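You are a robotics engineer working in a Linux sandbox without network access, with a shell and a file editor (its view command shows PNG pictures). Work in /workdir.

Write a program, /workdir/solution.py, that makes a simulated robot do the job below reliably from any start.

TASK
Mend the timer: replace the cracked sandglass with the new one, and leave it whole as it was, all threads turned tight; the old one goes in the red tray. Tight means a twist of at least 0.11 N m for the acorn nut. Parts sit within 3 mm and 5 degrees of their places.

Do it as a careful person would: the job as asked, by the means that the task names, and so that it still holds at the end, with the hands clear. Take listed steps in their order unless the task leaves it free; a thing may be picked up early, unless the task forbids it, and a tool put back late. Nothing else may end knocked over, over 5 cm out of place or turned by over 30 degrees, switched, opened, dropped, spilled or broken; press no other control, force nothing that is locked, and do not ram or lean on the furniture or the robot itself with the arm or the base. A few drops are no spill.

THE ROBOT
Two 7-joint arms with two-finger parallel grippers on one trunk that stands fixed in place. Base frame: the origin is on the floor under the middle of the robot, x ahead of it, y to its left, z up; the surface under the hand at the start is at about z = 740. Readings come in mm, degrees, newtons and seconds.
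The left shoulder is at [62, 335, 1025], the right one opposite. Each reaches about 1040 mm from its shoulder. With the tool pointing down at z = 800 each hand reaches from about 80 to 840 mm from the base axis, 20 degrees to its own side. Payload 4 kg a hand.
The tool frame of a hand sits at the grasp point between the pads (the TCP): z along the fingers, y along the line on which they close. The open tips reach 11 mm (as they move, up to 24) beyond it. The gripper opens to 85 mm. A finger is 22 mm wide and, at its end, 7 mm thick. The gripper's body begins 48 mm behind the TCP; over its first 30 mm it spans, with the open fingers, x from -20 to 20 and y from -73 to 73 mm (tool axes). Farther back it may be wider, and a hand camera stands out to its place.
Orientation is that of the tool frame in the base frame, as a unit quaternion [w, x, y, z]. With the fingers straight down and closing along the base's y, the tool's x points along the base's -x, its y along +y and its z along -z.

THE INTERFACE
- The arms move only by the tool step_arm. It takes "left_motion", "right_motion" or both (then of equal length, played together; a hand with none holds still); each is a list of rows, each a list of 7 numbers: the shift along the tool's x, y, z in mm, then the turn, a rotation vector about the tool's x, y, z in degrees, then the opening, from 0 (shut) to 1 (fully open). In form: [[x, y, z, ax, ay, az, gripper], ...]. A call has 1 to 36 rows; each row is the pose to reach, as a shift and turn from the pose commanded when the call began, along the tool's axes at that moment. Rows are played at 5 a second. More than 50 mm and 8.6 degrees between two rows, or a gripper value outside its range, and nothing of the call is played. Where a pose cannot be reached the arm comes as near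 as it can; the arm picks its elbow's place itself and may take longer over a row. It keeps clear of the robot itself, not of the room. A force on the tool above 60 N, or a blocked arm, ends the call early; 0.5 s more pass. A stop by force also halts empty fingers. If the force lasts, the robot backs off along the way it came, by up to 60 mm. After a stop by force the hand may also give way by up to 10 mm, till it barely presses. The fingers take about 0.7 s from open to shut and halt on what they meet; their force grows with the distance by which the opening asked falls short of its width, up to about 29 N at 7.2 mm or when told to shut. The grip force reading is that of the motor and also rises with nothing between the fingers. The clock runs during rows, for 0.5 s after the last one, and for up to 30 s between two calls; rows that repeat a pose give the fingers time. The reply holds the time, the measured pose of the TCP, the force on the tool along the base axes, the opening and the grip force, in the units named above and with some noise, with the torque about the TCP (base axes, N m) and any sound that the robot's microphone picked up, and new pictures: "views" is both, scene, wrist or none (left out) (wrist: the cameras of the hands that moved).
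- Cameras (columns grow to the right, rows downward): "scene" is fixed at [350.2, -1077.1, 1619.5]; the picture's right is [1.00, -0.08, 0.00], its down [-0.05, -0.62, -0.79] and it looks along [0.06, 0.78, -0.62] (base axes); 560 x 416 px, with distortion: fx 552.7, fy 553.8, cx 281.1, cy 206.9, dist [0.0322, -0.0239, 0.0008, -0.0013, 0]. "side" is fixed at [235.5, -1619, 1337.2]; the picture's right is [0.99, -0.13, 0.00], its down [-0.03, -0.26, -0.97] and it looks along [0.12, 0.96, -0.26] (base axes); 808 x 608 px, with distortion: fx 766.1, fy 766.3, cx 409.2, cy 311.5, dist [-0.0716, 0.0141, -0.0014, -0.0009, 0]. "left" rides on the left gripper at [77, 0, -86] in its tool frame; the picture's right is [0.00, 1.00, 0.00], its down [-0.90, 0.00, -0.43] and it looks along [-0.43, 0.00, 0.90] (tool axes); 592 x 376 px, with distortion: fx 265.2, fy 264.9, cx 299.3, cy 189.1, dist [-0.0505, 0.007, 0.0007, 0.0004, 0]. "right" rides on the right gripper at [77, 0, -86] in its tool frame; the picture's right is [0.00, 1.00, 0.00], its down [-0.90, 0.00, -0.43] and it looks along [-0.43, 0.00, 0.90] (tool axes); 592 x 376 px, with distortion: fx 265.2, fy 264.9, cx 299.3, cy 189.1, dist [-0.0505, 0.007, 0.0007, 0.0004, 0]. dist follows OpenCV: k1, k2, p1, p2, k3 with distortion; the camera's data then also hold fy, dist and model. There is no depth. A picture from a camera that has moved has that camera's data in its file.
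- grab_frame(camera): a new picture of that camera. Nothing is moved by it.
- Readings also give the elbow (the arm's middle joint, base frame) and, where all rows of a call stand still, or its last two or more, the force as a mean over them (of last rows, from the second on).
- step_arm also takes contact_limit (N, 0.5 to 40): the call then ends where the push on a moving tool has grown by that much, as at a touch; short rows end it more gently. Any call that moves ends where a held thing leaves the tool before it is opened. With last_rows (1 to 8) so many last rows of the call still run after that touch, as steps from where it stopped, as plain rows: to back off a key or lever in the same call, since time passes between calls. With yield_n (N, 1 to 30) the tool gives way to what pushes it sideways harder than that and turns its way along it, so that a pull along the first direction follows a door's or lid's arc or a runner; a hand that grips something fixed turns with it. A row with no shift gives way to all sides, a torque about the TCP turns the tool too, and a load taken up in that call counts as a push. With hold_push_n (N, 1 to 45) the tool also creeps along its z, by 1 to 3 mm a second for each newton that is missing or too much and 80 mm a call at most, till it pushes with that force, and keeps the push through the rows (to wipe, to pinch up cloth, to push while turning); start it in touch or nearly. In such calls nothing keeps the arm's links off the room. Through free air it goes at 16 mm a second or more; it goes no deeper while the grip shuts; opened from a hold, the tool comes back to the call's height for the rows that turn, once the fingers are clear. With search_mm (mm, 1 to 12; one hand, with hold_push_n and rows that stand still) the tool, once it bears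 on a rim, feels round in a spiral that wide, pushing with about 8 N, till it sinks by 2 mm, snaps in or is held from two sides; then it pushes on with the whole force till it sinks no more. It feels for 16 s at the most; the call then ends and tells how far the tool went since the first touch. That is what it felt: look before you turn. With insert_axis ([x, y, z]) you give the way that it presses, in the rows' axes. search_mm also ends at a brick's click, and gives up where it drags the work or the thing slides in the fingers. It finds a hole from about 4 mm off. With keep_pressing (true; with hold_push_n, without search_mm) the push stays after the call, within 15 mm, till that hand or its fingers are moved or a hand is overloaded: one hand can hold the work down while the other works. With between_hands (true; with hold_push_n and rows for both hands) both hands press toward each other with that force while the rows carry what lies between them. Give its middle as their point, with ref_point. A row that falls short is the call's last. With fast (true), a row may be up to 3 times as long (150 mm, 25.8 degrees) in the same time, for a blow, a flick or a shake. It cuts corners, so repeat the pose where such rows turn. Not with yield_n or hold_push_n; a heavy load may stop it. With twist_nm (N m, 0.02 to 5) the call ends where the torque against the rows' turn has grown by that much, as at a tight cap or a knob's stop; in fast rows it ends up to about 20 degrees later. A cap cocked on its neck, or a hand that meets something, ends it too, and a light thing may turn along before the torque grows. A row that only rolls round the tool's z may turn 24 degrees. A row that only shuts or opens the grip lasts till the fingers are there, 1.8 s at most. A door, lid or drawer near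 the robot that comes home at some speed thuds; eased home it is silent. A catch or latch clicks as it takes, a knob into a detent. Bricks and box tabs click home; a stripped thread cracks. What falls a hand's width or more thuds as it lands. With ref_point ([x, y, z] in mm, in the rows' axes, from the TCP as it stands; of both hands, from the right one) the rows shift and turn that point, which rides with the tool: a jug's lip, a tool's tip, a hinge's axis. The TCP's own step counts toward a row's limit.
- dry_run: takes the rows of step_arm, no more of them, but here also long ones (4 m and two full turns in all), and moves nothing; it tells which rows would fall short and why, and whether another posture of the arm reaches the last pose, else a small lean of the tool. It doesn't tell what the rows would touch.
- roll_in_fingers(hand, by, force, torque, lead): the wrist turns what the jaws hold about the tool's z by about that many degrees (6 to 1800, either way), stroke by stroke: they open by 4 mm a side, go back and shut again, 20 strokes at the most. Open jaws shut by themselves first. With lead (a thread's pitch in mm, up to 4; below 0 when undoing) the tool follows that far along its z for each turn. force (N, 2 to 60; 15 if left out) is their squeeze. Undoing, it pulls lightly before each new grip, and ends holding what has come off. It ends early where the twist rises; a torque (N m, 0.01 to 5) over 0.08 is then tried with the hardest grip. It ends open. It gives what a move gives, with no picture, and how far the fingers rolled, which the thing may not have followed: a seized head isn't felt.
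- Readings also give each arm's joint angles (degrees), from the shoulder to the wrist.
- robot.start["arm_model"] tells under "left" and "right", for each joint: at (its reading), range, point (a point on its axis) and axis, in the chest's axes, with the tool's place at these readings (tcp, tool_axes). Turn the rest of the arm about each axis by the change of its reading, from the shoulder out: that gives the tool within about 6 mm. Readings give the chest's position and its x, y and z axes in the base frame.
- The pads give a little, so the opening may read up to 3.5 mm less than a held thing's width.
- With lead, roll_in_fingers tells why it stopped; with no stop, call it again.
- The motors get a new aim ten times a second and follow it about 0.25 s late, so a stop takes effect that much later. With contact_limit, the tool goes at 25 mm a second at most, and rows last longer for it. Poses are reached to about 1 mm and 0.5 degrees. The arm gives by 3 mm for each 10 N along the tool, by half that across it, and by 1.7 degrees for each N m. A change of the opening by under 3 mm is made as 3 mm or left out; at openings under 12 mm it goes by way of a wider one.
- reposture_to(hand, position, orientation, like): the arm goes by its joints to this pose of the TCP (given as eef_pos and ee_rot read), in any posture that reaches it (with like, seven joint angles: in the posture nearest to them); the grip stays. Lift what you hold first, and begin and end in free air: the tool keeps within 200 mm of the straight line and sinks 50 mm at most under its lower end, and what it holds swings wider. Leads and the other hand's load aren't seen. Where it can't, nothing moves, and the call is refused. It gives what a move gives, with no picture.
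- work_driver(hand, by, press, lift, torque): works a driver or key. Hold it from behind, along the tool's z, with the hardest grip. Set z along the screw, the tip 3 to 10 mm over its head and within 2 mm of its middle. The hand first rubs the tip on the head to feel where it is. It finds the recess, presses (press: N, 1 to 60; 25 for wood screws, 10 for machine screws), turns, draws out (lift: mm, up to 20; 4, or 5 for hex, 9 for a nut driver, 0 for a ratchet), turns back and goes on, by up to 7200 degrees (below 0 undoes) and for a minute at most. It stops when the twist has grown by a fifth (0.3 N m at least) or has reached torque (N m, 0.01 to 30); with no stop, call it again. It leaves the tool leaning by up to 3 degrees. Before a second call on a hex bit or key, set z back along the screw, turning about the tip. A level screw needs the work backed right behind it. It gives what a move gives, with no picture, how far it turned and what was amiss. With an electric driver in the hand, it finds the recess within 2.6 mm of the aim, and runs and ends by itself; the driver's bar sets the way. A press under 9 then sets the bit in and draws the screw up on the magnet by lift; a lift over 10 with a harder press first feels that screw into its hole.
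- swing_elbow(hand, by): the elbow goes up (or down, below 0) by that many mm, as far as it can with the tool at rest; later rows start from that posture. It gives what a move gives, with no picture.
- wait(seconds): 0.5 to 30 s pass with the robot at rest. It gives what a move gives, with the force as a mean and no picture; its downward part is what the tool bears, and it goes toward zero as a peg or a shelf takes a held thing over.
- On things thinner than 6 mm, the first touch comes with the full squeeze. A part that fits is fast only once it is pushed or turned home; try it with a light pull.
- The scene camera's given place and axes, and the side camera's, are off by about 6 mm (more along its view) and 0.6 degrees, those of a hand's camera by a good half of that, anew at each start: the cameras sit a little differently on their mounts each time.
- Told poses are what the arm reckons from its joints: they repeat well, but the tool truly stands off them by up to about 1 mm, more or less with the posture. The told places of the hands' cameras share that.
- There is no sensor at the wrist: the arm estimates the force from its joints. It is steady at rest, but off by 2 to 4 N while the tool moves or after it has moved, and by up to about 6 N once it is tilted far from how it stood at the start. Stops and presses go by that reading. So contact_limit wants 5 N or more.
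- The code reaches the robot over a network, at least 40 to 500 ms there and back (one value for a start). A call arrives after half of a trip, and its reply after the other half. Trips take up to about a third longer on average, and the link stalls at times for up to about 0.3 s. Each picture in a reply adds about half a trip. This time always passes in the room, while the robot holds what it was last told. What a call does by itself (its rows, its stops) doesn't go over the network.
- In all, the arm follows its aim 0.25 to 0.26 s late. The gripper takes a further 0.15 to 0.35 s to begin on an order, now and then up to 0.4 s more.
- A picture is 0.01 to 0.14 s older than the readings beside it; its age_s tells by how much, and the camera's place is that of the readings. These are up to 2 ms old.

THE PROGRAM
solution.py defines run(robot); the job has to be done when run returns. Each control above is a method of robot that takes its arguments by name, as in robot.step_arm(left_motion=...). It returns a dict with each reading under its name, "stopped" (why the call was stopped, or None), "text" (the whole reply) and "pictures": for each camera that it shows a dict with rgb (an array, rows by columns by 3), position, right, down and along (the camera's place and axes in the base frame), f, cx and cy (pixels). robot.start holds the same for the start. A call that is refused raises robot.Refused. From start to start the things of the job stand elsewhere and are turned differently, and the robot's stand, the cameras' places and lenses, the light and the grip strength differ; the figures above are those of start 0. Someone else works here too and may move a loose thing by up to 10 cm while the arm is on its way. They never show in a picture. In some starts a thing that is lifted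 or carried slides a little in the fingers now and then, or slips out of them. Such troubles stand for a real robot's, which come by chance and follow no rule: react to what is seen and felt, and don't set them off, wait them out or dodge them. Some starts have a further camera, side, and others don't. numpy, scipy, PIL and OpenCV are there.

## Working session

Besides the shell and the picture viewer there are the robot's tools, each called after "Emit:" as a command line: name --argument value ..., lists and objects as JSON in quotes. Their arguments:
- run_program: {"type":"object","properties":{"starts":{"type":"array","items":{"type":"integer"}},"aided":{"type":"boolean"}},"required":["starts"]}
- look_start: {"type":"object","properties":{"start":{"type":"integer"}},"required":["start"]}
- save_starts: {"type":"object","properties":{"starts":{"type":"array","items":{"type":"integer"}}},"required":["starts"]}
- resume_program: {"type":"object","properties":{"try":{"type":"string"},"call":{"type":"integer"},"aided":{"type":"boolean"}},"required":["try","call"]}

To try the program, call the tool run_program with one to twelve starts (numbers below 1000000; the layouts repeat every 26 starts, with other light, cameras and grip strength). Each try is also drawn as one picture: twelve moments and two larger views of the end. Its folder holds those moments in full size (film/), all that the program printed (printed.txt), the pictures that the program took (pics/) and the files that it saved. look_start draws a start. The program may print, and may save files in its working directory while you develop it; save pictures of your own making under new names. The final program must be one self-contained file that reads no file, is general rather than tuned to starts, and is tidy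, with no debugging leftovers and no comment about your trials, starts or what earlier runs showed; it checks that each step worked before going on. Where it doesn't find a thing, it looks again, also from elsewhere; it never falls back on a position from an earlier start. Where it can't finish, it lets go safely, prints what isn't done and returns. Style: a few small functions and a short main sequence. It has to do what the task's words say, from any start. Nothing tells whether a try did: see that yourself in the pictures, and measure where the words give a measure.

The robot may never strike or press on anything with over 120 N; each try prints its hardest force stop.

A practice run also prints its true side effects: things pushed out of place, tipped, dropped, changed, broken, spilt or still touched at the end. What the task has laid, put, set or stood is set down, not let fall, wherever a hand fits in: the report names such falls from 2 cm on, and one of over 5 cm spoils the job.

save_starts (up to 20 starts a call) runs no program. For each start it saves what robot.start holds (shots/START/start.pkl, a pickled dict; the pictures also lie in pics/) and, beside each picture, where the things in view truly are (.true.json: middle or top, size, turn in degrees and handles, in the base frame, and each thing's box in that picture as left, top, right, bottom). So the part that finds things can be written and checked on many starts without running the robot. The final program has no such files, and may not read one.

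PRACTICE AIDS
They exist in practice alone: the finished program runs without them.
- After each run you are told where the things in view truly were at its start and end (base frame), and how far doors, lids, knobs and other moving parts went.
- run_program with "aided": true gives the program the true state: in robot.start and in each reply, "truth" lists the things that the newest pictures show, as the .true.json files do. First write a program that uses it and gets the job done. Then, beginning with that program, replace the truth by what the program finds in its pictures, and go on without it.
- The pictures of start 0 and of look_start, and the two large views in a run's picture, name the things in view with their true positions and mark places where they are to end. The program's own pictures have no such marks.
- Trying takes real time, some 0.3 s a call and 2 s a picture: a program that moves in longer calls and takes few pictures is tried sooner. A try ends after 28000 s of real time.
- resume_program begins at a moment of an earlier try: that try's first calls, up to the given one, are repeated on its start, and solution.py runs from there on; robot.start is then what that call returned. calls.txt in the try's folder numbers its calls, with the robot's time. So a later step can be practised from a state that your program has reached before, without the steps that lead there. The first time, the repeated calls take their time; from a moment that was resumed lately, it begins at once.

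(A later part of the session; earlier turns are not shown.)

```bash
cd /workdir; ls; ls runs; cat dev/aid.py
```

```text
__pycache__
dev
pics
runs
shots
solution.py
start0
003_start1
004_start1
005_start1
006_start1
006_start15
006_start2
006_start6
007_start0
007_start12
007_start14
007_start20
007_start3
007_start9
008_start0
008_start13
008_start16
008_start21
008_start24
008_start3
008_start4
008_start9
009_start16
009_start18
009_start21
009_start24
009_start3
009_start4
009_start9
import numpy as np, cv2, pickle, time
from scipy.spatial.transform import Rotation as Rot
_log = open('log.txt', 'w'); T0 = time.time()
def log(*a): print(*a, file=_log, flush=True)
SH = np.array([60., 330.])
def down(yaw, lean=0.0):
    return (Rot.from_euler('z', yaw, degrees=True) * Rot.from_euler('y', 180 - lean, degrees=True)).as_matrix()
def unit(a): return np.array([np.cos(np.radians(a)), np.sin(np.radians(a))])
def heading(v): return np.degrees(np.arctan2(v[1], v[0]))
def azim(p): return heading(np.array(p[:2]) - SH)
def wrap(a, lo=-180, per=360): return (a - lo) % per + lo
class Arm:
    def __init__(s, robot, name):
        s.robot, s.name, s.r = robot, name, robot.start
        s.yaw, s.lean, s.grip, s.n = 0., 0., 85., 0
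    def get(s, k): return np.array(s.r[f'{s.name}_{k}'], float)
    @property
    def p(s): return s.get('eef_pos')
    @property
    def R(s): return Rot.from_quat(np.roll(s.get('ee_rot'), -1)).as_matrix()
    def play(s, rows, **kw):
        s.r = s.robot.step_arm(**{f'{s.name}_motion': [[*map(float, r[:6]), r[6] / 85] for r in rows]}, **kw)
        return s.r['stopped']
    def sync(s):
        R = s.R; s.yaw += wrap(np.degrees(np.arctan2(-R[0, 1], R[1, 1])) - s.yaw)
    def go(s, xy=None, z=None, yaw=None, lean=None, grip=None, mm=35, **kw):
        a = np.array([*s.p, s.yaw, s.lean])
        b = np.array([*(a[:2] if xy is None else xy[:2]), a[2] if z is None else z, a[3] if yaw is None else yaw, a[4] if lean is None else lean])
        if grip is not None: s.grip = grip
        n = int(max(1, np.ceil(np.linalg.norm((b - a)[:3]) / mm), np.ceil(np.linalg.norm((b - a)[3:]) / 7.5)))
        way = list(np.linspace(a, b, n + 1)[1:]) + [b]
        for i in range(0, len(way), 36):
            R, p = s.R, s.p
            rows = [[*R.T @ (w[:3] - p), *Rot.from_matrix(R.T @ down(*w[3:])).as_rotvec(degrees=True), s.grip] for w in way[i:i + 36]]
            st = s.play(rows, **kw)
            s.yaw, s.lean = way[i:i + 36][-1][3:]
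            if st: s.sync(); return st
    def jaws(s, w):
        s.grip = w; s.play([[0] * 6 + [w]]); return float(s.get('opening'))
    def pic(s, tag):
        r = s.robot.grab_frame(camera=s.name); s.n += 1
        s.r['truth'] = r['truth']
        pickle.dump(dict(pic=r['pictures'][s.name], p=s.p, R=s.R, truth=r['truth'], opening=s.get('opening'), joints=s.get('joint angles')), open(f'{s.n:03d}_{tag}.pkl', 'wb'))
    def T(s, name, near=None):
        for k in range(3):
            c = [t for t in s.r['truth'] if t['name'] == name and 'centre' in t]
            if near is not None: c = [t for t in c if np.linalg.norm(np.array(t['centre'][:2]) - near[:2]) < (30 if k < 2 else 200)]
            if c: break
            s.r['truth'] = s.robot.grab_frame(camera=('side', 'scene', s.name)[k])['truth']
        if not c: return None
        t = c[0] if near is None else min(c, key=lambda t: np.linalg.norm(np.array(t['centre'][:2]) - near[:2]))
        return np.array([*t['centre'], t['yaw'], t['tilt']])
    def st(s, tag, *names):
        out = ''
        for nm in names:
            c = [t for t in s.r['truth'] if t['name'] == nm and 'centre' in t]
            if c:
                t = min(c, key=lambda t: np.linalg.norm(np.array(t['centre'][:2]) - s.p[:2])); out += f" {nm[:7]} {[int(v) for v in t['centre']]} {t['yaw']:.0f} {t['tilt']}"
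        log(tag, s.p, f'y{s.yaw:.0f} l{s.lean:.0f} o{s.get("opening")}', 'F', s.get('force'), out, 'j', s.get('joint angles').astype(int), (s.r['stopped'] or '')[:60], s.r['clock'], round(time.time() - T0))
NUT, FR, PL, OLD, NEW = 'acorn nut', 'sand timer frame', 'timer top plate', 'cracked sandglass', 'new sandglass'
RATE = [24]
def turn(deg, grip, start=(0, 0, 0), a0=0, shift=(0, 0, 0)):
    n = int(np.ceil(abs(deg) / RATE[0] - 1e-6))
    return [[*(np.array(start) + np.array(shift) * i / n), 0, 0, a0 + deg * i / n, grip] for i in range(1, n + 1)]
def stroke(A, deg, back=True, **kw):
    dz = deg / 360
    rows = [[0] * 6 + [0]] + turn(deg, 0, shift=(0, 0, dz))
    A.play(rows, **kw); A.yaw -= deg; A.grip = 0; A.st(' s', NUT, FR)
    if back:
        A.play([[0] * 6 + [33]] + turn(-deg, 33)); A.yaw += deg; A.grip = 33; A.st(' b', NUT, FR)
def descend(A, xy, z, limit=6, extra=4):
    A.go(xy, z + 14, mm=20); A.go(xy, z + 6, mm=5)
    return A.go(xy, z - extra, mm=1, contact_limit=limit)
def search(A, tag, *names):
    A.play([[0] * 6 + [0]] * 2, hold_push_n=5, search_mm=4); A.st(tag + ' searched', *names); log('   >>', ' | '.join(l for l in A.r['text'].split('\n') if not l.startswith(('left','right_','chest'))))
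def spot(obst, near, r, reach=600):
    g = np.stack(np.meshgrid(np.arange(330, 720, 5), np.arange(-100, 600, 5)), -1).reshape(-1, 2).astype(float)
    ok = (np.linalg.norm(g - SH, axis=1) < reach) & (np.linalg.norm(g - SH, axis=1) > 300) & (g[:, 0] > 330 + r) & (g[:, 0] < 700 - r)
    for c, q in obst: ok &= np.linalg.norm(g - c[:2], axis=1) > q + r
    g = g[ok]; return g[np.argmin(np.linalg.norm(g - near[:2], axis=1))]
def run(robot):
    A, B = Arm(robot, 'left'), Arm(robot, 'right')
    B.go([330, -480], 1130, -60); seen = list(robot.start['truth'])
    for i, (xy, yaw) in enumerate([((480, 330), 20), ((480, -50), 0)]):
        A.go(xy, 1130, yaw); A.pic('over'); seen += A.r['truth']
    A.r['truth'] = seen
    F = A.T(FR); tray = A.T('red tray'); G = A.T(NEW); board = A.T('glass board')
    obst = [(tray, 115), (G, 130 if G[4] < 45 else 85), (board, 100)]
    if np.linalg.norm(F[:2] - SH) > 615:
        A.go(F - 40 * np.r_[unit(azim(F)), 0, 0, 0], 985, azim(F) + 90); A.pic('far')
        yaw = wrap(F[3] + 90 - 90, azim(F) + 90, 60)
        A.go(F, 960, yaw, grip=50); A.go(F, 926, mm=15); A.jaws(0); A.st('knob', FR)
        to = spot([(tray, 115), (G, 70), (board, 90)], F, 66)
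        A.go(z=941, mm=5); A.st('lifted', FR); A.go(to, mm=15); descend(A, to, 926, 8); A.st('down', FR); A.jaws(50); A.go(z=970); F = A.T(FR)
    for rho in (45, 135, 225, 315):
        A.go(F, 965, azim(F) + rho, grip=85); A.pic('cal')
    obst.append((F, 170))
    parked = []
    for k in range(3):
        RATE[0] = (24, 14.4, 9.6)[k]
        F = A.T(FR); N = F[:2] + 50 * unit(F[3] + 90 + 120 * k)
        A.go(N, 955, azim(N) + 36, grip=40); A.pic('nutabove'); N = A.T(NUT, N)
        A.go(N, 935, mm=15); A.go(N, 923.5, mm=6)
        for i in range(8):
            if i % 3 == 0:
                A.pic('nutin')
            stroke(A, -288, i < 7)
        A.st('undone', NUT, FR); A.pic('nutheld0')
        A.go(z=A.p[2] + 10, mm=2, contact_limit=6); A.st('pull', NUT, FR)
        A.go(z=952); A.pic('nutheld1')
        to = spot(obst, F, 22); obst.append((to, 45))
        yaw = wrap(heading(F[:2] - to), azim(to) + 15)
        if yaw > azim(to) + 345: yaw -= 15
        A.go(to, 955, yaw); A.go(z=800); A.pic('nutheld2'); descend(A, to, 765.5); A.st('nut down', NUT); A.jaws(40); A.go(z=800); A.pic('nuttable'); A.st('left', NUT)
        parked.append((to, yaw)); A.go(z=960)
    F = A.T(FR)
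    for rho in (300, 180, 60):
        A.go(F, 960, azim(F) + rho, grip=85); A.pic('studs')
    yaw = wrap(F[3] + 90 + 180, azim(F) + 90, 120)
    P = A.T(PL); A.go(P, 955, yaw, grip=50); A.pic('knobabove'); A.go(P, 926, mm=10); A.jaws(0); A.pic('plateheld0'); A.st('knob', PL, FR)
    A.go(z=950, mm=3, contact_limit=15); A.st('plate up', PL, FR, OLD); A.pic('plateheld1'); A.go(z=975); A.pic('plateheld2')
    pto = spot(obst[:3] + [(F, 130)] + obst[4:], F, 70); obst.append((pto, 80))
    pyaw = np.clip(wrap(heading(F[:2] - pto), azim(pto)), azim(pto) + 25, azim(pto) + 335)
    A.go(pto, 975, pyaw); A.go(z=820); A.pic('plateheld3'); descend(A, pto, 782); A.st('plate down', PL); A.jaws(50); A.go(z=830, grip=85); A.pic('platetable'); A.go(z=900); A.pic('platetable'); A.go(z=975)
    for rho in (60, 180, 300):
        A.go(F, 965, azim(F) + rho, grip=85); A.pic('open')
    F = A.T(FR); O = A.T(OLD)
    out = wrap(F[3] + 90 + 60, heading(tray[:2] - F[:2]) - 60, 120)
    yaw = wrap(out + 180, azim(F) + 15)
    A.go(O, 950, yaw, -25, grip=72); A.pic('oldabove'); A.go(O, 876, mm=10, contact_limit=10); A.st('old at', OLD, FR); A.jaws(0); A.st('old grip', OLD, FR); A.pic('oldheld0')
    A.go(z=886, mm=2); A.go(z=936, mm=10); A.st('old up', OLD, FR); A.pic('oldheld1')
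    A.go(O[:2] + 100 * unit(out), mm=15, contact_limit=10); A.st('old out', OLD, FR)
    A.go(tray, 936, azim(tray) + 180); A.pic('oldheld2'); A.st('over tray', OLD); descend(A, tray, 862); A.st('old down', OLD); A.jaws(80); A.go(z=940, mm=15); A.pic('oldtray'); A.st('left', OLD); A.go(z=975)
    for rho in (180, 60):
        A.go(F, 965, azim(F) + rho, 0, grip=85); A.pic('empty')
    G = A.T(NEW)
    if G[4] > 45:
        A.go(G, 975, azim(G) + 90); A.go(z=900); A.pic('lying')
        r = A.robot.grab_frame(camera='left')['pictures']['left']
        rgb = r['rgb'].astype(float); blue = (rgb[..., 2] - rgb[..., 1] > 25) & (rgb[..., 2] - rgb[..., 0] > 50); blue[260:] = 0
        v, u = np.nonzero(blue); u, v = np.median(u), np.median(v)
        d = r['along'] + r['right'] * (u - r['cx']) / r['f'] + r['down'] * (v - r['cy']) / r['f']; b = r['position'] + d * (765 - r['position'][2]) / d[2]
        a = heading(b[:2] - G[:2]); log('lying', G, 'blue', b, a)
        top = G[:2] - 39 * unit(a)
        A.go(top, 900, wrap(a, azim(top) - 10)); A.go(z=830); A.pic('lying2'); A.go(top, 768, mm=10, contact_limit=10); A.jaws(0); A.st('lying grip', NEW); A.pic('lyingheld0')
        A.go(z=850, mm=10); A.st('lying up', NEW); A.pic('lyingheld1')
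        to = spot(obst[:1] + obst[2:], np.array([520., 450.]), 50); log('stand at', to)
        A.go(z=900); A.go(to, 900, 90); A.go(to, 900, 90, -90); A.st('turned', NEW); A.pic('lyingheld2')
        descend(A, to, 844); A.st('stood', NEW); A.jaws(85); A.go(to + [0, 70], mm=15); A.st('free', NEW); A.go(z=975); A.go(to, 975, 90, 0); G = A.T(NEW)
    F = A.T(FR)
    A.go(G, 975, azim(G) + 90, grip=85); A.pic('new'); A.go(G, 950, azim(G) + 180); A.pic('new'); A.go(G, G[2] + 85, grip=75); A.pic('newabove')
    A.go(G, G[2] + 53, mm=10, contact_limit=10); A.jaws(0); A.st('new grip', NEW); A.pic('newheld0')
    out = wrap(F[3] + 90 + 60, heading(G[:2] - F[:2]) - 60, 120)
    A.go(z=936, mm=15); A.pic('newheld1')
    gate = F[:2] + 100 * unit(out); yaw = wrap(out + 180, azim(F) + 15)
    A.go(gate, 936, yaw); A.pic('newheld2'); A.go(F, mm=15, contact_limit=10); A.st('new in', NEW, FR); A.pic('newheld3')
    for off in (3.5, 0):
        A.go(z=896, mm=10); A.pic('newheld4'); to = A.p[:2] + A.T(FR)[:2] - A.T(NEW)[:2] + [off, 0]
        descend(A, to, 876); A.st(f'new down {off}', NEW, FR)
        if A.p[2] > 878.5: search(A, 'new', NEW, FR)
    A.pic('newheld5'); A.jaws(68); A.go(z=960, mm=10); A.st('new left', NEW, FR)
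    for rho in (180, 60):
        A.go(F, 965, azim(F) + rho, 0, grip=85); A.pic('filled')
    P = A.T(PL, pto); A.go(P, 975, pyaw, grip=50); A.go(z=820); A.pic('knobabove'); P = A.T(PL); A.go(P, 782, mm=10); A.jaws(0); A.pic('plateheld4'); A.go(z=975)
    F = A.T(FR); P = A.T(PL); yaw = wrap(A.yaw + F[3] - P[3], azim(F) + 120, 120)
    A.go(F[:2] + 120 * unit(yaw + 90), 975, yaw); A.pic('plateside'); A.go(F, 975, yaw); A.pic('plateheld5')
    for off in (2.5, 0):
        A.go(z=958, mm=5); A.pic('plateheld6'); F = A.T(FR); P = A.T(PL); to = A.p[:2] + F[:2] - P[:2] + [off, 0]
        A.go(to, 952, A.yaw + wrap(F[3] - P[3], -60, 120)); A.go(to, 948, mm=4); A.go(to, 922, mm=1, contact_limit=7); A.st(f'plate down {off}', PL, FR, NEW); A.pic('plateheld7')
        if A.p[2] > 929: search(A, 'plate', PL, FR, NEW)
    if A.p[2] > 929: return
    A.jaws(50); A.go(z=960); A.pic('studs')
    for k, (to, yaw) in enumerate(parked):
        A.go(to, 960, yaw, grip=40); A.go(z=800); A.pic('nuttable'); n = A.T(NUT, to); A.go(n, 777, mm=15); A.go(n, 765.5, mm=6); A.pic('nuttable2'); A.jaws(0); A.pic('nutheld3'); A.go(z=960)
        F = A.T(FR); N = F[:2] + 50 * unit(F[3] + 90 + 120 * k)
        A.go(N, 955, azim(N) + 324); A.pic('nutheld4'); F = A.T(FR); N = F[:2] + 50 * unit(F[3] + 90 + 120 * k); to = A.p[:2] + N - A.T(NUT, N)[:2] + (0, 0, 2.5)[k] * unit(37)
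        RATE[0] = (24, 14.4, 14.4)[k]
        descend(A, to, 929.5); A.st('nut on', NUT, FR); A.pic('nutheld5')
        if A.p[2] > 930.5: search(A, 'nut', NUT, FR)
        if A.p[2] > 930.5: return
        for i in range(7):
            stroke(A, 288)
            if i % 2 == 0:
                A.pic('nutin')
        A.st('run in', NUT, FR)
        A.r = robot.roll_in_fingers(hand='left', by=720, force=30, torque=0.2, lead=1.0); A.sync(); A.st('tight', NUT, FR); log(A.r['fingers rolled'])
        A.grip = 33; A.go(z=960)
    A.go(F, 1000, azim(F) + 90, grip=85); A.pic('end')
```

```bash
cd /workdir; cut -c1-230 runs/009_start3/log.txt | head -70
```

```text
 s [576.7   7.4 925.1] y292 l0 o20.8 F [0.  2.1 0.8]  acorn n [576, 7, 910] 147 0 sand ti [545, 46, 823] -142 0 j [  57   58   68   60  -52   89 -115]  45.3 78
 b [576.8   7.3 924.9] y4 l0 o32.9 F [0.6 0.2 0.9]  acorn n [576, 7, 910] 147 0 sand ti [545, 46, 823] -142 0 j [ 10  58 -61  57  48  86 118]  51.1 88
 s [576.5   6.9 926. ] y292 l0 o20.8 F [-0.5  1.9  0.1]  acorn n [576, 7, 910] 74 0 sand ti [545, 46, 823] -142 0 j [  57   58   68   60  -52   89 -115]  56.9 112
 b [576.6   7.4 925.5] y4 l0 o33.6 F [-0.3  1.7  0.4]  acorn n [576, 7, 910] 74 0 sand ti [545, 46, 823] -142 0 j [ 10  58 -61  56  48  86 118]  62.7 123
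 s [576.7   7.1 926.5] y292 l0 o20.4 F [-1.4  1.7  2.1]  acorn n [576, 7, 911] 3 0 sand ti [545, 46, 823] -142 0 j [  57   57   68   59  -51   89 -115]  68.6 147
 b [577.2   7.2 926.2] y4 l0 o33.6 F [0.1 1.2 0.2]  acorn n [576, 7, 911] 3 0 sand ti [545, 46, 823] -142 0 j [ 10  58 -60  56  48  86 119]  74.4 156
 s [576.7   6.8 927.4] y292 l0 o20.8 F [0.5 4.  0.3]  acorn n [576, 7, 912] -69 0 sand ti [545, 46, 823] -142 0 j [  57   57   68   59  -51   89 -115]  80.7 178
 b [577.    7.9 928. ] y4 l0 o32.9 F [-0.5  1.7  0.2]  acorn n [576, 7, 912] -69 0 sand ti [545, 46, 823] -142 0 j [ 10  58 -61  56  48  86 118]  86.5 186
 s [575.8   7.1 928.5] y292 l0 o20.4 F [-2.2  2.6  1.5]  acorn n [576, 6, 913] -142 0 sand ti [545, 46, 823] -142 0 j [  57   57   68   60  -52   89 -115]  92.4 208
 b [576.8   7.3 928.7] y4 l0 o33.1 F [-0.3  0.7  1.2]  acorn n [576, 6, 913] -141 0 sand ti [545, 46, 823] -142 0 j [ 10  58 -61  56  48  86 119]  98.1 217
 s [576.6   6.4 929.3] y292 l0 o20.8 F [ 0.2 -0.8  2. ]  acorn n [576, 7, 914] 147 0 sand ti [545, 46, 823] -142 0 j [  57   57   67   59  -51   89 -116]  103.9 237
 b [576.9   7.3 928.9] y4 l0 o32.9 F [-1.4  0.3  0.8]  acorn n [576, 7, 914] 147 0 sand ti [545, 46, 823] -142 0 j [ 10  58 -60  56  48  86 118]  109.7 247
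 s [576.3   6.9 930.3] y292 l0 o20.8 F [-1.4  2.3  2.9]  acorn n [576, 7, 914] 75 0 sand ti [545, 46, 823] -142 0 j [  57   57   67   59  -51   89 -116]  116.2 269
 b [576.8   6.7 929.2] y4 l0 o32.4 F [0.3 3.1 2.2]  acorn n [576, 7, 914] 75 0 sand ti [545, 46, 823] -142 0 j [ 10  58 -60  56  48  86 118]  122.1 279
 s [576.7   6.9 930.7] y292 l0 o20.4 F [0.  1.7 1.4]  acorn n [576, 7, 915] 3 0 sand ti [545, 46, 823] -142 0 j [  57   57   68   59  -51   89 -116]  128.0 301
undone [576.7   6.9 930.7] y292 l0 o20.4 F [0.  1.7 1.4]  acorn n [576, 7, 915] 3 0 sand ti [545, 46, 823] -142 0 j [  57   57   68   59  -51   89 -116]  128.0 301
pull [577.    7.  940.2] y292 l0 o20.4 F [ 0.9  1.9 -1.3]  acorn n [576, 7, 925] 3 0 sand ti [545, 46, 823] -142 0 j [  56   57   67   57  -51   91 -116]  130.6 309
nut down [370.4 124.5 766.3] y321 l0 o20.4 F [0.8 1.3 1. ]  acorn n [370, 124, 751] 32 1 j [  76   56   69  122  -68   57 -107] stopped in row 10 (left hand): the force on the tool changed 142.8 334
left [370.6 124.9 800.2] y321 l0 o40.4 F [-0.2  1.3  0.6]  acorn n [370, 124, 751] 33 0 j [  79   52   73  121  -62   59 -112]  145.8 339
 s [564.5  92.4 924.7] y299 l0 o20.8 F [ 0.4  1.8 -0.1]  acorn n [564, 92, 910] 146 0 sand ti [545, 46, 823] -142 0 j [  57   53   71   74  -50   84 -110]  168.8 380
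 b [564.7  92.1 924.6] y11 l0 o32.9 F [0.5 2.3 1.3]  acorn n [564, 92, 910] 146 0 sand ti [545, 46, 823] -142 0 j [  5  44 -38  72  27  72 125]  174.8 389
 s [565.2  92.3 925.6] y299 l0 o20.4 F [-0.9  0.4  2.5]  acorn n [564, 92, 910] 75 0 sand ti [545, 46, 823] -142 0 j [  47   43   43   73  -29   73 -122]  181.0 411
 b [564.6  92.6 925.5] y11 l0 o33.1 F [0.  2.  0.1]  acorn n [564, 92, 910] 75 0 sand ti [545, 46, 823] -142 0 j [  6  44 -38  71  27  72 124]  187.0 421
 s [564.4  93.  926.2] y299 l0 o20.8 F [-0.9  3.9  1.5]  acorn n [564, 93, 911] 3 0 sand ti [545, 46, 823] -142 0 j [  47   43   43   73  -29   73 -123]  193.1 437
 b [564.1  92.7 925.8] y11 l0 o32.9 F [0.  0.5 0.4]  acorn n [564, 93, 911] 3 0 sand ti [545, 46, 823] -142 0 j [  6  44 -37  72  26  71 125]  199.1 446
 s [564.2  93.6 926.9] y299 l0 o20.8 F [-1.5  5.4  2.8]  acorn n [564, 93, 912] -69 0 sand ti [545, 47, 823] -142 0 j [  47   43   43   73  -29   74 -122]  205.9 464
 b [564.4  92.4 926.4] y11 l0 o33.6 F [-0.4  1.2  1.5]  acorn n [564, 93, 912] -69 0 sand ti [545, 47, 823] -142 0 j [  6  44 -37  72  26  71 125]  211.9 473
 s [564.8  93.  927.4] y299 l0 o20.4 F [1.3 6.3 0.5]  acorn n [564, 93, 913] -140 0 sand ti [545, 46, 823] -142 0 j [  47   43   43   73  -29   73 -123]  218.1 493
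 b [564.6  91.8 928. ] y11 l0 o33.6 F [1.6 1.7 0.7]  acorn n [564, 93, 913] -140 0 sand ti [546, 47, 823] -142 0 j [  6  44 -38  71  27  72 124]  224.2 503
 s [564.9  93.3 928.7] y299 l0 o20.8 F [1.7 3.8 1.6]  acorn n [564, 93, 914] 148 0 sand ti [546, 47, 823] -142 0 j [  46   43   41   73  -28   73 -124]  230.2 520
 b [564.7  92.1 928.2] y11 l0 o32.9 F [-0.8  3.1 -0.1]  acorn n [564, 93, 914] 148 0 sand ti [546, 47, 823] -142 0 j [  2  47 -48  71  34  75 120]  236.2 528
 s [564.8  93.1 929.4] y299 l0 o20.4 F [1.  3.7 1.2]  acorn n [564, 93, 915] 76 0 sand ti [546, 47, 823] -142 0 j [  53   48   59   73  -40   79 -115]  242.8 549
 b [564.7  92.8 929.8] y11 l0 o33.1 F [0.2 1.1 0.7]  acorn n [564, 93, 914] 76 0 sand ti [546, 47, 823] -142 0 j [  3  46 -44  71  31  74 122]  248.8 557
 s [564.5  93.  930.2] y299 l0 o20.8 F [0.1 4.7 1.2]  acorn n [564, 92, 915] 5 0 sand ti [546, 47, 823] -142 0 j [  53   47   57   74  -39   78 -116]  255.0 575
undone [564.5  93.  930.2] y299 l0 o20.8 F [0.1 4.7 1.2]  acorn n [564, 92, 915] 5 0 sand ti [546, 47, 823] -142 0 j [  53   47   57   74  -39   78 -116]  255.0 575
pull [564.3  92.  939.9] y299 l0 o20.8 F [ 0.4  1.2 -0.1]  acorn n [564, 92, 925] 4 0 sand ti [546, 47, 823] -142 0 j [  52   47   57   72  -38   80 -116]  257.6 583
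nut down [600. 230. 766.] y253 l0 o20.8 F [ 0.3 -1.1  0.4]  acorn n [599, 229, 751] -42 0 j [ 31  55  39  85 -40  54 -53] stopped in row 12 (left hand): the force on the tool changed 270.6 607
left [600.5 230.2 800.3] y253 l0 o40.8 F [0.4 2.6 0.4]  acorn n [599, 229, 751] -42 0 j [ 32  52  41  83 -37  58 -55]  273.3 611
 s [494.   38.9 924.6] y290 l0 o20.8 F [-2.9  0.2  0. ]  acorn n [494, 37, 910] 147 0 sand ti [543, 46, 823] -140 0 j [  64   43   57   82  -37   73 -114]  295.3 647
 b [495.6  40.6 923.3] y2 l0 o32.4 F [0.4 1.6 0.5]  acorn n [493, 37, 910] 147 0 sand ti [543, 46, 823] -140 0 j [ 24  35 -14  80   9  64 136]  302.9 657
 s [494.   40.3 926.4] y290 l0 o20.8 F [-3.7  0.1  2.3]  acorn n [492, 42, 911] 73 0 sand ti [542, 48, 823] -143 0 j [  64   43   57   82  -37   74 -114]  310.4 676
 b [496.1  40.9 925. ] y2 l0 o32.4 F [0.5 0.9 0.8]  acorn n [491, 42, 910] 74 0 sand ti [541, 48, 823] -143 0 j [ 24  35 -14  80   9  64 137]  318.7 685
 s [493.3  36.5 927.4] y290 l0 o20.4 F [-4.6 -2.8  4.9]  acorn n [491, 40, 913] 3 1 sand ti [540, 47, 824] -141 1 j [  64   43   56   82  -37   74 -114]  326.3 705
 b [495.7  40.3 925.5] y2 l0 o33.1 F [-0.3  3.  -0.1]  acorn n [490, 38, 911] 3 0 sand ti [539, 46, 823] -141 0 j [ 24  35 -15  80   9  64 137]  334.7 715
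 s [493.   36.6 929.6] y290 l0 o20.8 F [-6.8 -2.5  6.2]  acorn n [490, 41, 915] -69 2 sand ti [538, 47, 825] -141 2 j [  63   43   56   81  -36   75 -115]  342.7 730
 b [495.5  40.4 926.3] y2 l0 o32.9 F [-1.   3.3  0.8]  acorn n [485, 42, 912] 163 0 sand ti [535, 48, 823] -144 0 j [ 24  35 -16  80  10  65 136]  351.1 743
 s [492.5  33.1 933.7] y290 l0 o20.4 F [-5.4 -7.5 12.3]  acorn n [488, 43, 919] 93 5 sand ti [536, 47, 828] -135 5 j [  63   42   55   81  -36   74 -115]  358.6 759
 b [497.6  44.1 932.6] y2 l0 o35.2 F [-2.2  6.6  8.4]  acorn n [490, 13, 924] 90 15 sand ti [543, 24, 837] -163 15 j [ 23  35 -16  80  10  65 135]  367.7 781
 s [495.9  40.6 927.3] y290 l0 o0.0 F [-1.2  0.9  0.7]  acorn n [475, 15, 912] 117 0 sand ti [523, 30, 823] -134 0 j [40 34 11 81 -7 65 37] stopped in row 13 (left hand): the held thing left the tool; 371.6 791
 b [496.3  42.8 927.9] y2 l0 o32.9 F [-0.6  5.1  3.2]  acorn n [470, 15, 913] -174 0 sand ti [520, 22, 823] -142 0 j [   3   82 -116   79   86  117  175]  378.2 805
 s [495.   40.5 927.6] y290 l0 o0.0 F [0.5 0.4 0.2]  acorn n [470, 15, 913] -174 0 sand ti [520, 22, 823] -142 0 j [  5  45 -54  79  36  72 -88]  386.4 816
 b [494.6  40.3 928. ] y2 l0 o32.9 F [-0.4  2.6  1. ]  acorn n [468, 14, 913] -89 0 sand ti [518, 11, 823] -153 0 j [   3   82 -117   79   87  117  175]  394.7 830
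 s [495.1  40.9 928.7] y290 l0 o0.0 F [-1.2  0.5  1.3]  acorn n [468, 14, 913] -89 0 sand ti [518, 11, 823] -153 0 j [  5  45 -54  79  37  73 -88]  402.4 841
undone [495.1  40.9 928.7] y290 l0 o0.0 F [-1.2  0.5  1.3]  acorn n [468, 14, 913] -89 0 sand ti [518, 11, 823] -153 0 j [  5  45 -54  79  37  73 -88]  402.4 841
```

```bash
cd /workdir; grep -v "^ [sb] " runs/009_start4/log.txt | cut -c1-330
```

```text
undone [649.6  65.9 929.7] y300 l0 o20.3 F [ 0.8 -0.4 -0.7]  acorn n [650, 66, 915] 45 0 sand ti [601, 75, 823] -101 0 j [  40   57   51   46  -41   89 -125]  120.3 293
pull [649.2  66.4 940.1] y300 l0 o20.3 F [-1.  -1.3 -2.2]  acorn n [650, 66, 926] 44 0 sand ti [601, 75, 823] -101 0 j [  40   56   51   45  -40   90 -126]  122.3 299
nut down [410.4 110.  765.2] y-10 l0 o20.3 F [ 0.7 -1.1  0.6]  acorn n [411, 110, 751] 95 0 j [ 24  39 -10 112  14  28 144] stopped in row 10 (left hand): the force on the tool changed 140.2 338
left [410.7 110.  800. ] y-10 l0 o40.5 F [-1.4  0.2 -0.9]  acorn n [411, 110, 751] 95 0 j [ 22  35 -13 110  13  35 145]  142.4 341
undone [585.7 121.9 929.4] y302 l0 o20.3 F [-0.5 -0.1 -0.8]  acorn n [586, 123, 915] 45 0 sand ti [602, 76, 823] -101 0 j [  40   43   37   71  -25   73 -126]  237.0 573
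pull [585.2 121.5 939.6] y302 l0 o20.3 F [-1.4 -0.3 -2.1]  acorn n [585, 122, 925] 44 0 sand ti [602, 76, 823] -101 0 j [  40   42   37   70  -25   75 -125]  238.9 579
nut down [480.3 -74.8 765.4] y51 l0 o20.3 F [-0.9  0.7  1. ]  acorn n [480, -75, 751] 153 0 j [ 34  55 -18  74  19  53  71] stopped in row 12 (left hand): the force on the tool changed 255.0 611
left [480.8 -74.7 800.7] y51 l0 o40.5 F [-0.8 -0.2 -1. ]  acorn n [480, -75, 751] 153 0 j [ 33  52 -19  74  18  56  72]  257.2 614
undone [568.5  36.7 930.4] y294 l0 o20.3 F [-1.5 -2.2 -0.2]  acorn n [568, 38, 915] 43 0 sand ti [601, 75, 823] -101 0 j [  46   45   35   65  -25   76 -128]  372.8 799
pull [569.2  37.5 940.2] y294 l0 o20.3 F [-1.5  0.1 -1.1]  acorn n [569, 39, 925] 42 0 sand ti [601, 75, 823] -101 0 j [  46   45   35   63  -24   78 -127]  374.8 803
nut down [655.6 260.1 765.9] y254 l0 o20.3 F [-0.1  1.2  6.2]  acorn n [656, 261, 751] 2 0 j [ 17  56  22  71 -22  55 -65]  385.3 822
left [654.9 259.6 796. ] y254 l0 o40.5 F [-1.1  0.2 -1.4]  acorn n [656, 261, 751] 2 0 j [ 17  54  22  71 -21  58 -66]  387.9 826
knob [601.2  75.3 926.2] y169 l0 o27.6 F [-0.3  0.5  0.8]  timer t [601, 75, 904] -101 0 sand ti [601, 75, 823] -101 0 j [ 27  44   4  61  -3  74 -11]  408.1 860
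plate up [600.8  75.6 950.4] y169 l0 o27.6 F [ 0.4  0.2 -3.4]  timer t [600, 76, 928] -101 0 sand ti [601, 75, 823] -101 0 cracked [601, 75, 823] -101 0 j [ 27  43   5  59  -3  77 -12]  410.7 864
plate down [615.2 370.  782.5] y267 l0 o27.6 F [-0.2  0.9 -0.4]  timer t [615, 370, 761] -2 0 j [  9  51  24  82 -24  52 -65] stopped in row 11 (left hand): the force on the tool changed 422.7 887
old at [601.6  75.  874.8] y109 l-25 o72.0 F [ 0.1 -0.9  0.3]  cracked [601, 75, 823] -101 0 sand ti [601, 75, 823] -101 0 j [  0  42 -26  87  -3  37  56]  452.9 929
old grip [601.6  75.1 875.4] y109 l-25 o50.7 F [ 0.1 -0.9  0.2]  cracked [601, 75, 823] -101 0 sand ti [601, 75, 823] -101 0 j [  0  42 -26  87  -3  37  56]  455.0 933
old up [601.5  75.4 935.9] y109 l-25 o50.7 F [ 0.  -0.4 -2.2]  cracked [601, 75, 883] -100 1 sand ti [601, 75, 823] -101 0 j [ -1  38 -27  83  -4  46  55]  459.4 943
old out [632.7 -19.7 936. ] y109 l-25 o50.7 F [ 0.2  0.8 -0.5]  cracked [632, -20, 884] -101 1 sand ti [601, 75, 823] -101 0 j [ 11  44 -23  69  -1  50  46]  464.3 955
over tray [ 437.7 -210.2  936.1] y125 l-25 o50.7 F [-1.5 -1.  -1.8]  cracked [437, -210, 884] -85 1 j [51 36 -4 80  4 37 -3]  466.7 960
old down [ 437.1 -210.7  861.7] y125 l-25 o50.7 F [-1.   0.6  4.4]  cracked [437, -211, 809] -85 1 j [52 42 -3 86  5 26 -4]  472.7 973
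left [ 437.2 -209.6  936.4] y125 l-25 o80.8 F [-0.3  0.1 -1.9]  cracked [436, -210, 809] -86 0 j [51 36 -5 81  4 37 -3]  476.3 980
lying [329. 328. 765. -99.  90.] blue [371.27053444 319.12394135 765.        ] -11.858800808814703
lying grip [292.8 335.5 778.2] y348 l0 o51.1 F [-1.6  1.1 -0.3]  new san [329, 329, 765] -100 90 j [  -3   27   -2  144    9    8 -176]  503.6 1022
lying up [292.3 336.1 849.7] y348 l0 o51.1 F [-0.5 -1.5 -1.7]  new san [329, 330, 836] -100 90 j [   0   11    2  140   -1   28 -165]  506.1 1030
stand at [515. 455.]
turned [515.2 455.4 899.9] y90 l-90 o51.1 F [-0.1 -0.7 -4. ]  new san [514, 442, 863] 36 2 j [-64  90 -61  57 -10 100 114]  518.4 1053
stood [514.8 455.4 842.7] y90 l-90 o51.1 F [ 1.1 -0.3 -0.4]  new san [514, 442, 805] 36 2 j [-63  96 -59  53  -8 100 118] stopped in row 12 (left hand): the force on the tool changed 524.4 1064
free [514.8 525.1 842.7] y90 l-90 o85.1 F [ 0.  -0.9 -2.2]  new san [512, 442, 805] 36 0 j [-60  99 -59  33  -8 116 117]  527.6 1068
new grip [512.  441.9 858.4] y194 l0 o51.7 F [-0.6 -1.4  3.6]  new san [512, 442, 805] 36 0 j [-26  35 -19  97  15  49 -13]  542.5 1089
new in [600.9  75.8 936.2] y229 l0 o51.7 F [ 0.9 -0.2 -2.2]  new san [602, 76, 883] 72 1 sand ti [601, 75, 823] -101 0 j [ 20  44 -10  60   8  75 -78]  552.5 1108
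new down 3.5 [603.3  74.7 882.1] y229 l0 o51.7 F [-1.6  1.3  0.4]  new san [604, 75, 829] 72 1 sand ti [601, 75, 823] -101 0 j [ 20  47 -10  65   8  67 -79] stopped in row 6 (left hand): the force on the tool changed  558.7 1119
new searched [601.8  74.8 876.3] y229 l0 o51.7 F [-1.2  0.9  0.3]  new san [602, 75, 823] 72 0 sand ti [601, 75, 823] -101 0 j [ 20  48 -10  64   7  68 -78] stopped in row 2 (left hand): it sank and bears again, or is 563.0 1126
   >> clock: 563.0 | the left tool went since the first touch: [-1.3, 0.3, -5.8] | stopped in row 2 (left hand): it sank and bears again, or is held from two sides; the commanded pose is now the measured one
new down 0 [600.3  74.3 876.7] y229 l0 o51.7 F [-0.1  1.3  0.1]  new san [601, 75, 823] 72 1 sand ti [601, 75, 823] -101 0 j [ 20  47  -9  65   7  67 -79] stopped in row 11 (left hand): the force on the tool changed 569.4 1142
new left [600.6  74.5 960. ] y229 l0 o68.0 F [-0.1 -0.6 -1. ]  new san [601, 75, 823] 71 0 sand ti [601, 75, 823] -101 0 j [ 21  44  -9  57   6  79 -78]  573.5 1147
plate down 2.5 [603.4  74.9 943.6] y168 l0 o27.6 F [-2.3 -0.3  0.6]  timer t [603, 75, 921] -101 0 sand ti [601, 75, 823] -101 0 new san [601, 75, 823] 71 0 j [ 15  46 -22  58  16  77 -23] stopped in row 11 (left hand): the force on the tool changed 607.1 1194
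plate searched [600.2  74.9 926.4] y168 l0 o27.6 F [-0.5 -0.3  1.9]  timer t [600, 75, 904] -101 0 sand ti [601, 75, 823] -101 0 new san [601, 75, 823] 71 0 j [ 15  46 -22  61  16  74 -23] stopped in row 2 (left hand): it sank and bears again, or is 612.6 1206
   >> clock: 612.6 | the left tool went since the first touch: [-3.2, -0.2, -17.1] | stopped in row 2 (left hand): it sank and bears again, or is held from two sides; the commanded pose is now the measured one
plate down 0 [601.2  74.7 926.4] y168 l0 o27.6 F [-2.   1.3  5.3]  timer t [601, 75, 904] -101 0 sand ti [601, 75, 823] -101 0 new san [601, 75, 823] 71 0 j [ 15  46 -21  60  16  75 -23]  623.4 1227
nut on [650.4  65.3 929.2] y300 l0 o20.3 F [-0.2  0.5  0.6]  acorn n [650, 66, 915] 44 0 sand ti [601, 75, 823] -101 0 j [  27   52    9   44   -7   82 -140] stopped in row 12 (left hand): the force on the tool changed 655.4 1281
run in [650.1  65.3 923.5] y300 l0 o32.9 F [-0.4  0.1 -1.3]  acorn n [651, 66, 909] -172 0 sand ti [602, 75, 823] -101 0 j [  41   58   54   46  -43   89 -125]  737.5 1462
tight [650.4  65.3 922.6] y195 l0 o31.2 F [-1.2  0.2  0. ]  acorn n [651, 66, 909] 29 0 sand ti [602, 75, 823] -101 0 j [ 34  54  29  46 -23  84 -28] the twist at the wrist rose to the torque asked for 754.6 1522
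144.0
nut on [585.7 121.9 929. ] y302 l0 o20.3 F [-0.4 -0.2  2.5]  acorn n [585, 123, 915] 45 0 sand ti [602, 76, 823] -101 0 j [  48   48   57   71  -39   79 -116] stopped in row 10 (left hand): the force on the tool changed 781.2 1586
run in [585.4 121.5 923.1] y302 l0 o33.2 F [-0.3  1.3  1.1]  acorn n [579, 131, 910] 12 0 sand ti [598, 85, 823] -98 0 j [  40   43   37   71  -25   72 -126]  867.5 1900
tight [596.  137.3 925.1] y156 l0 o30.4 F [-0.6  0.5 -1. ]  acorn n [596, 137, 909] 21 0 sand ti [607, 88, 823] -108 0 j [19 41 -1 68  0 70  3] the twist at the wrist rose to the torque asked for 898.8 1974
375.0
nut on [571.5  56.5 931.6] y296 l0 o20.3 F [-1.4 -0.4  0.3]  acorn n [572, 56, 917] 44 0 sand ti [607, 88, 823] -108 0 j [  42   43   29   66  -20   74 -130] stopped in row 10 (left hand): the force on the tool changed 919.2 2004
nut searched [562.8  43.1 929.2] y296 l0 o20.3 F [1.6 4.5 3.8]  acorn n [563, 42, 915] 38 0 sand ti [602, 74, 823] -110 0 j [  43   43   28   66  -20   74 -129]  934.6 2053
   >> clock: 934.6 | the left tool went since the first touch: [-8.7, -13.6, -2.4]
run in [560.9  38.1 921.2] y296 l0 o32.9 F [-0.5  0.   1.9]  acorn n [560, 35, 909] -180 0 sand ti [597, 69, 823] -108 0 j [  52   48   47   67  -34   78 -120]  1018.2 2462
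tight [559.2  35.1 922.3] y196 l0 o31.2 F [ 1.   1.9 -0.7]  acorn n [559, 35, 909] 31 0 sand ti [597, 68, 823] -109 0 j [ 40  43  21  66 -15  72 -36] the twist at the wrist rose to the torque asked for 1035.5 2540
147.0
```

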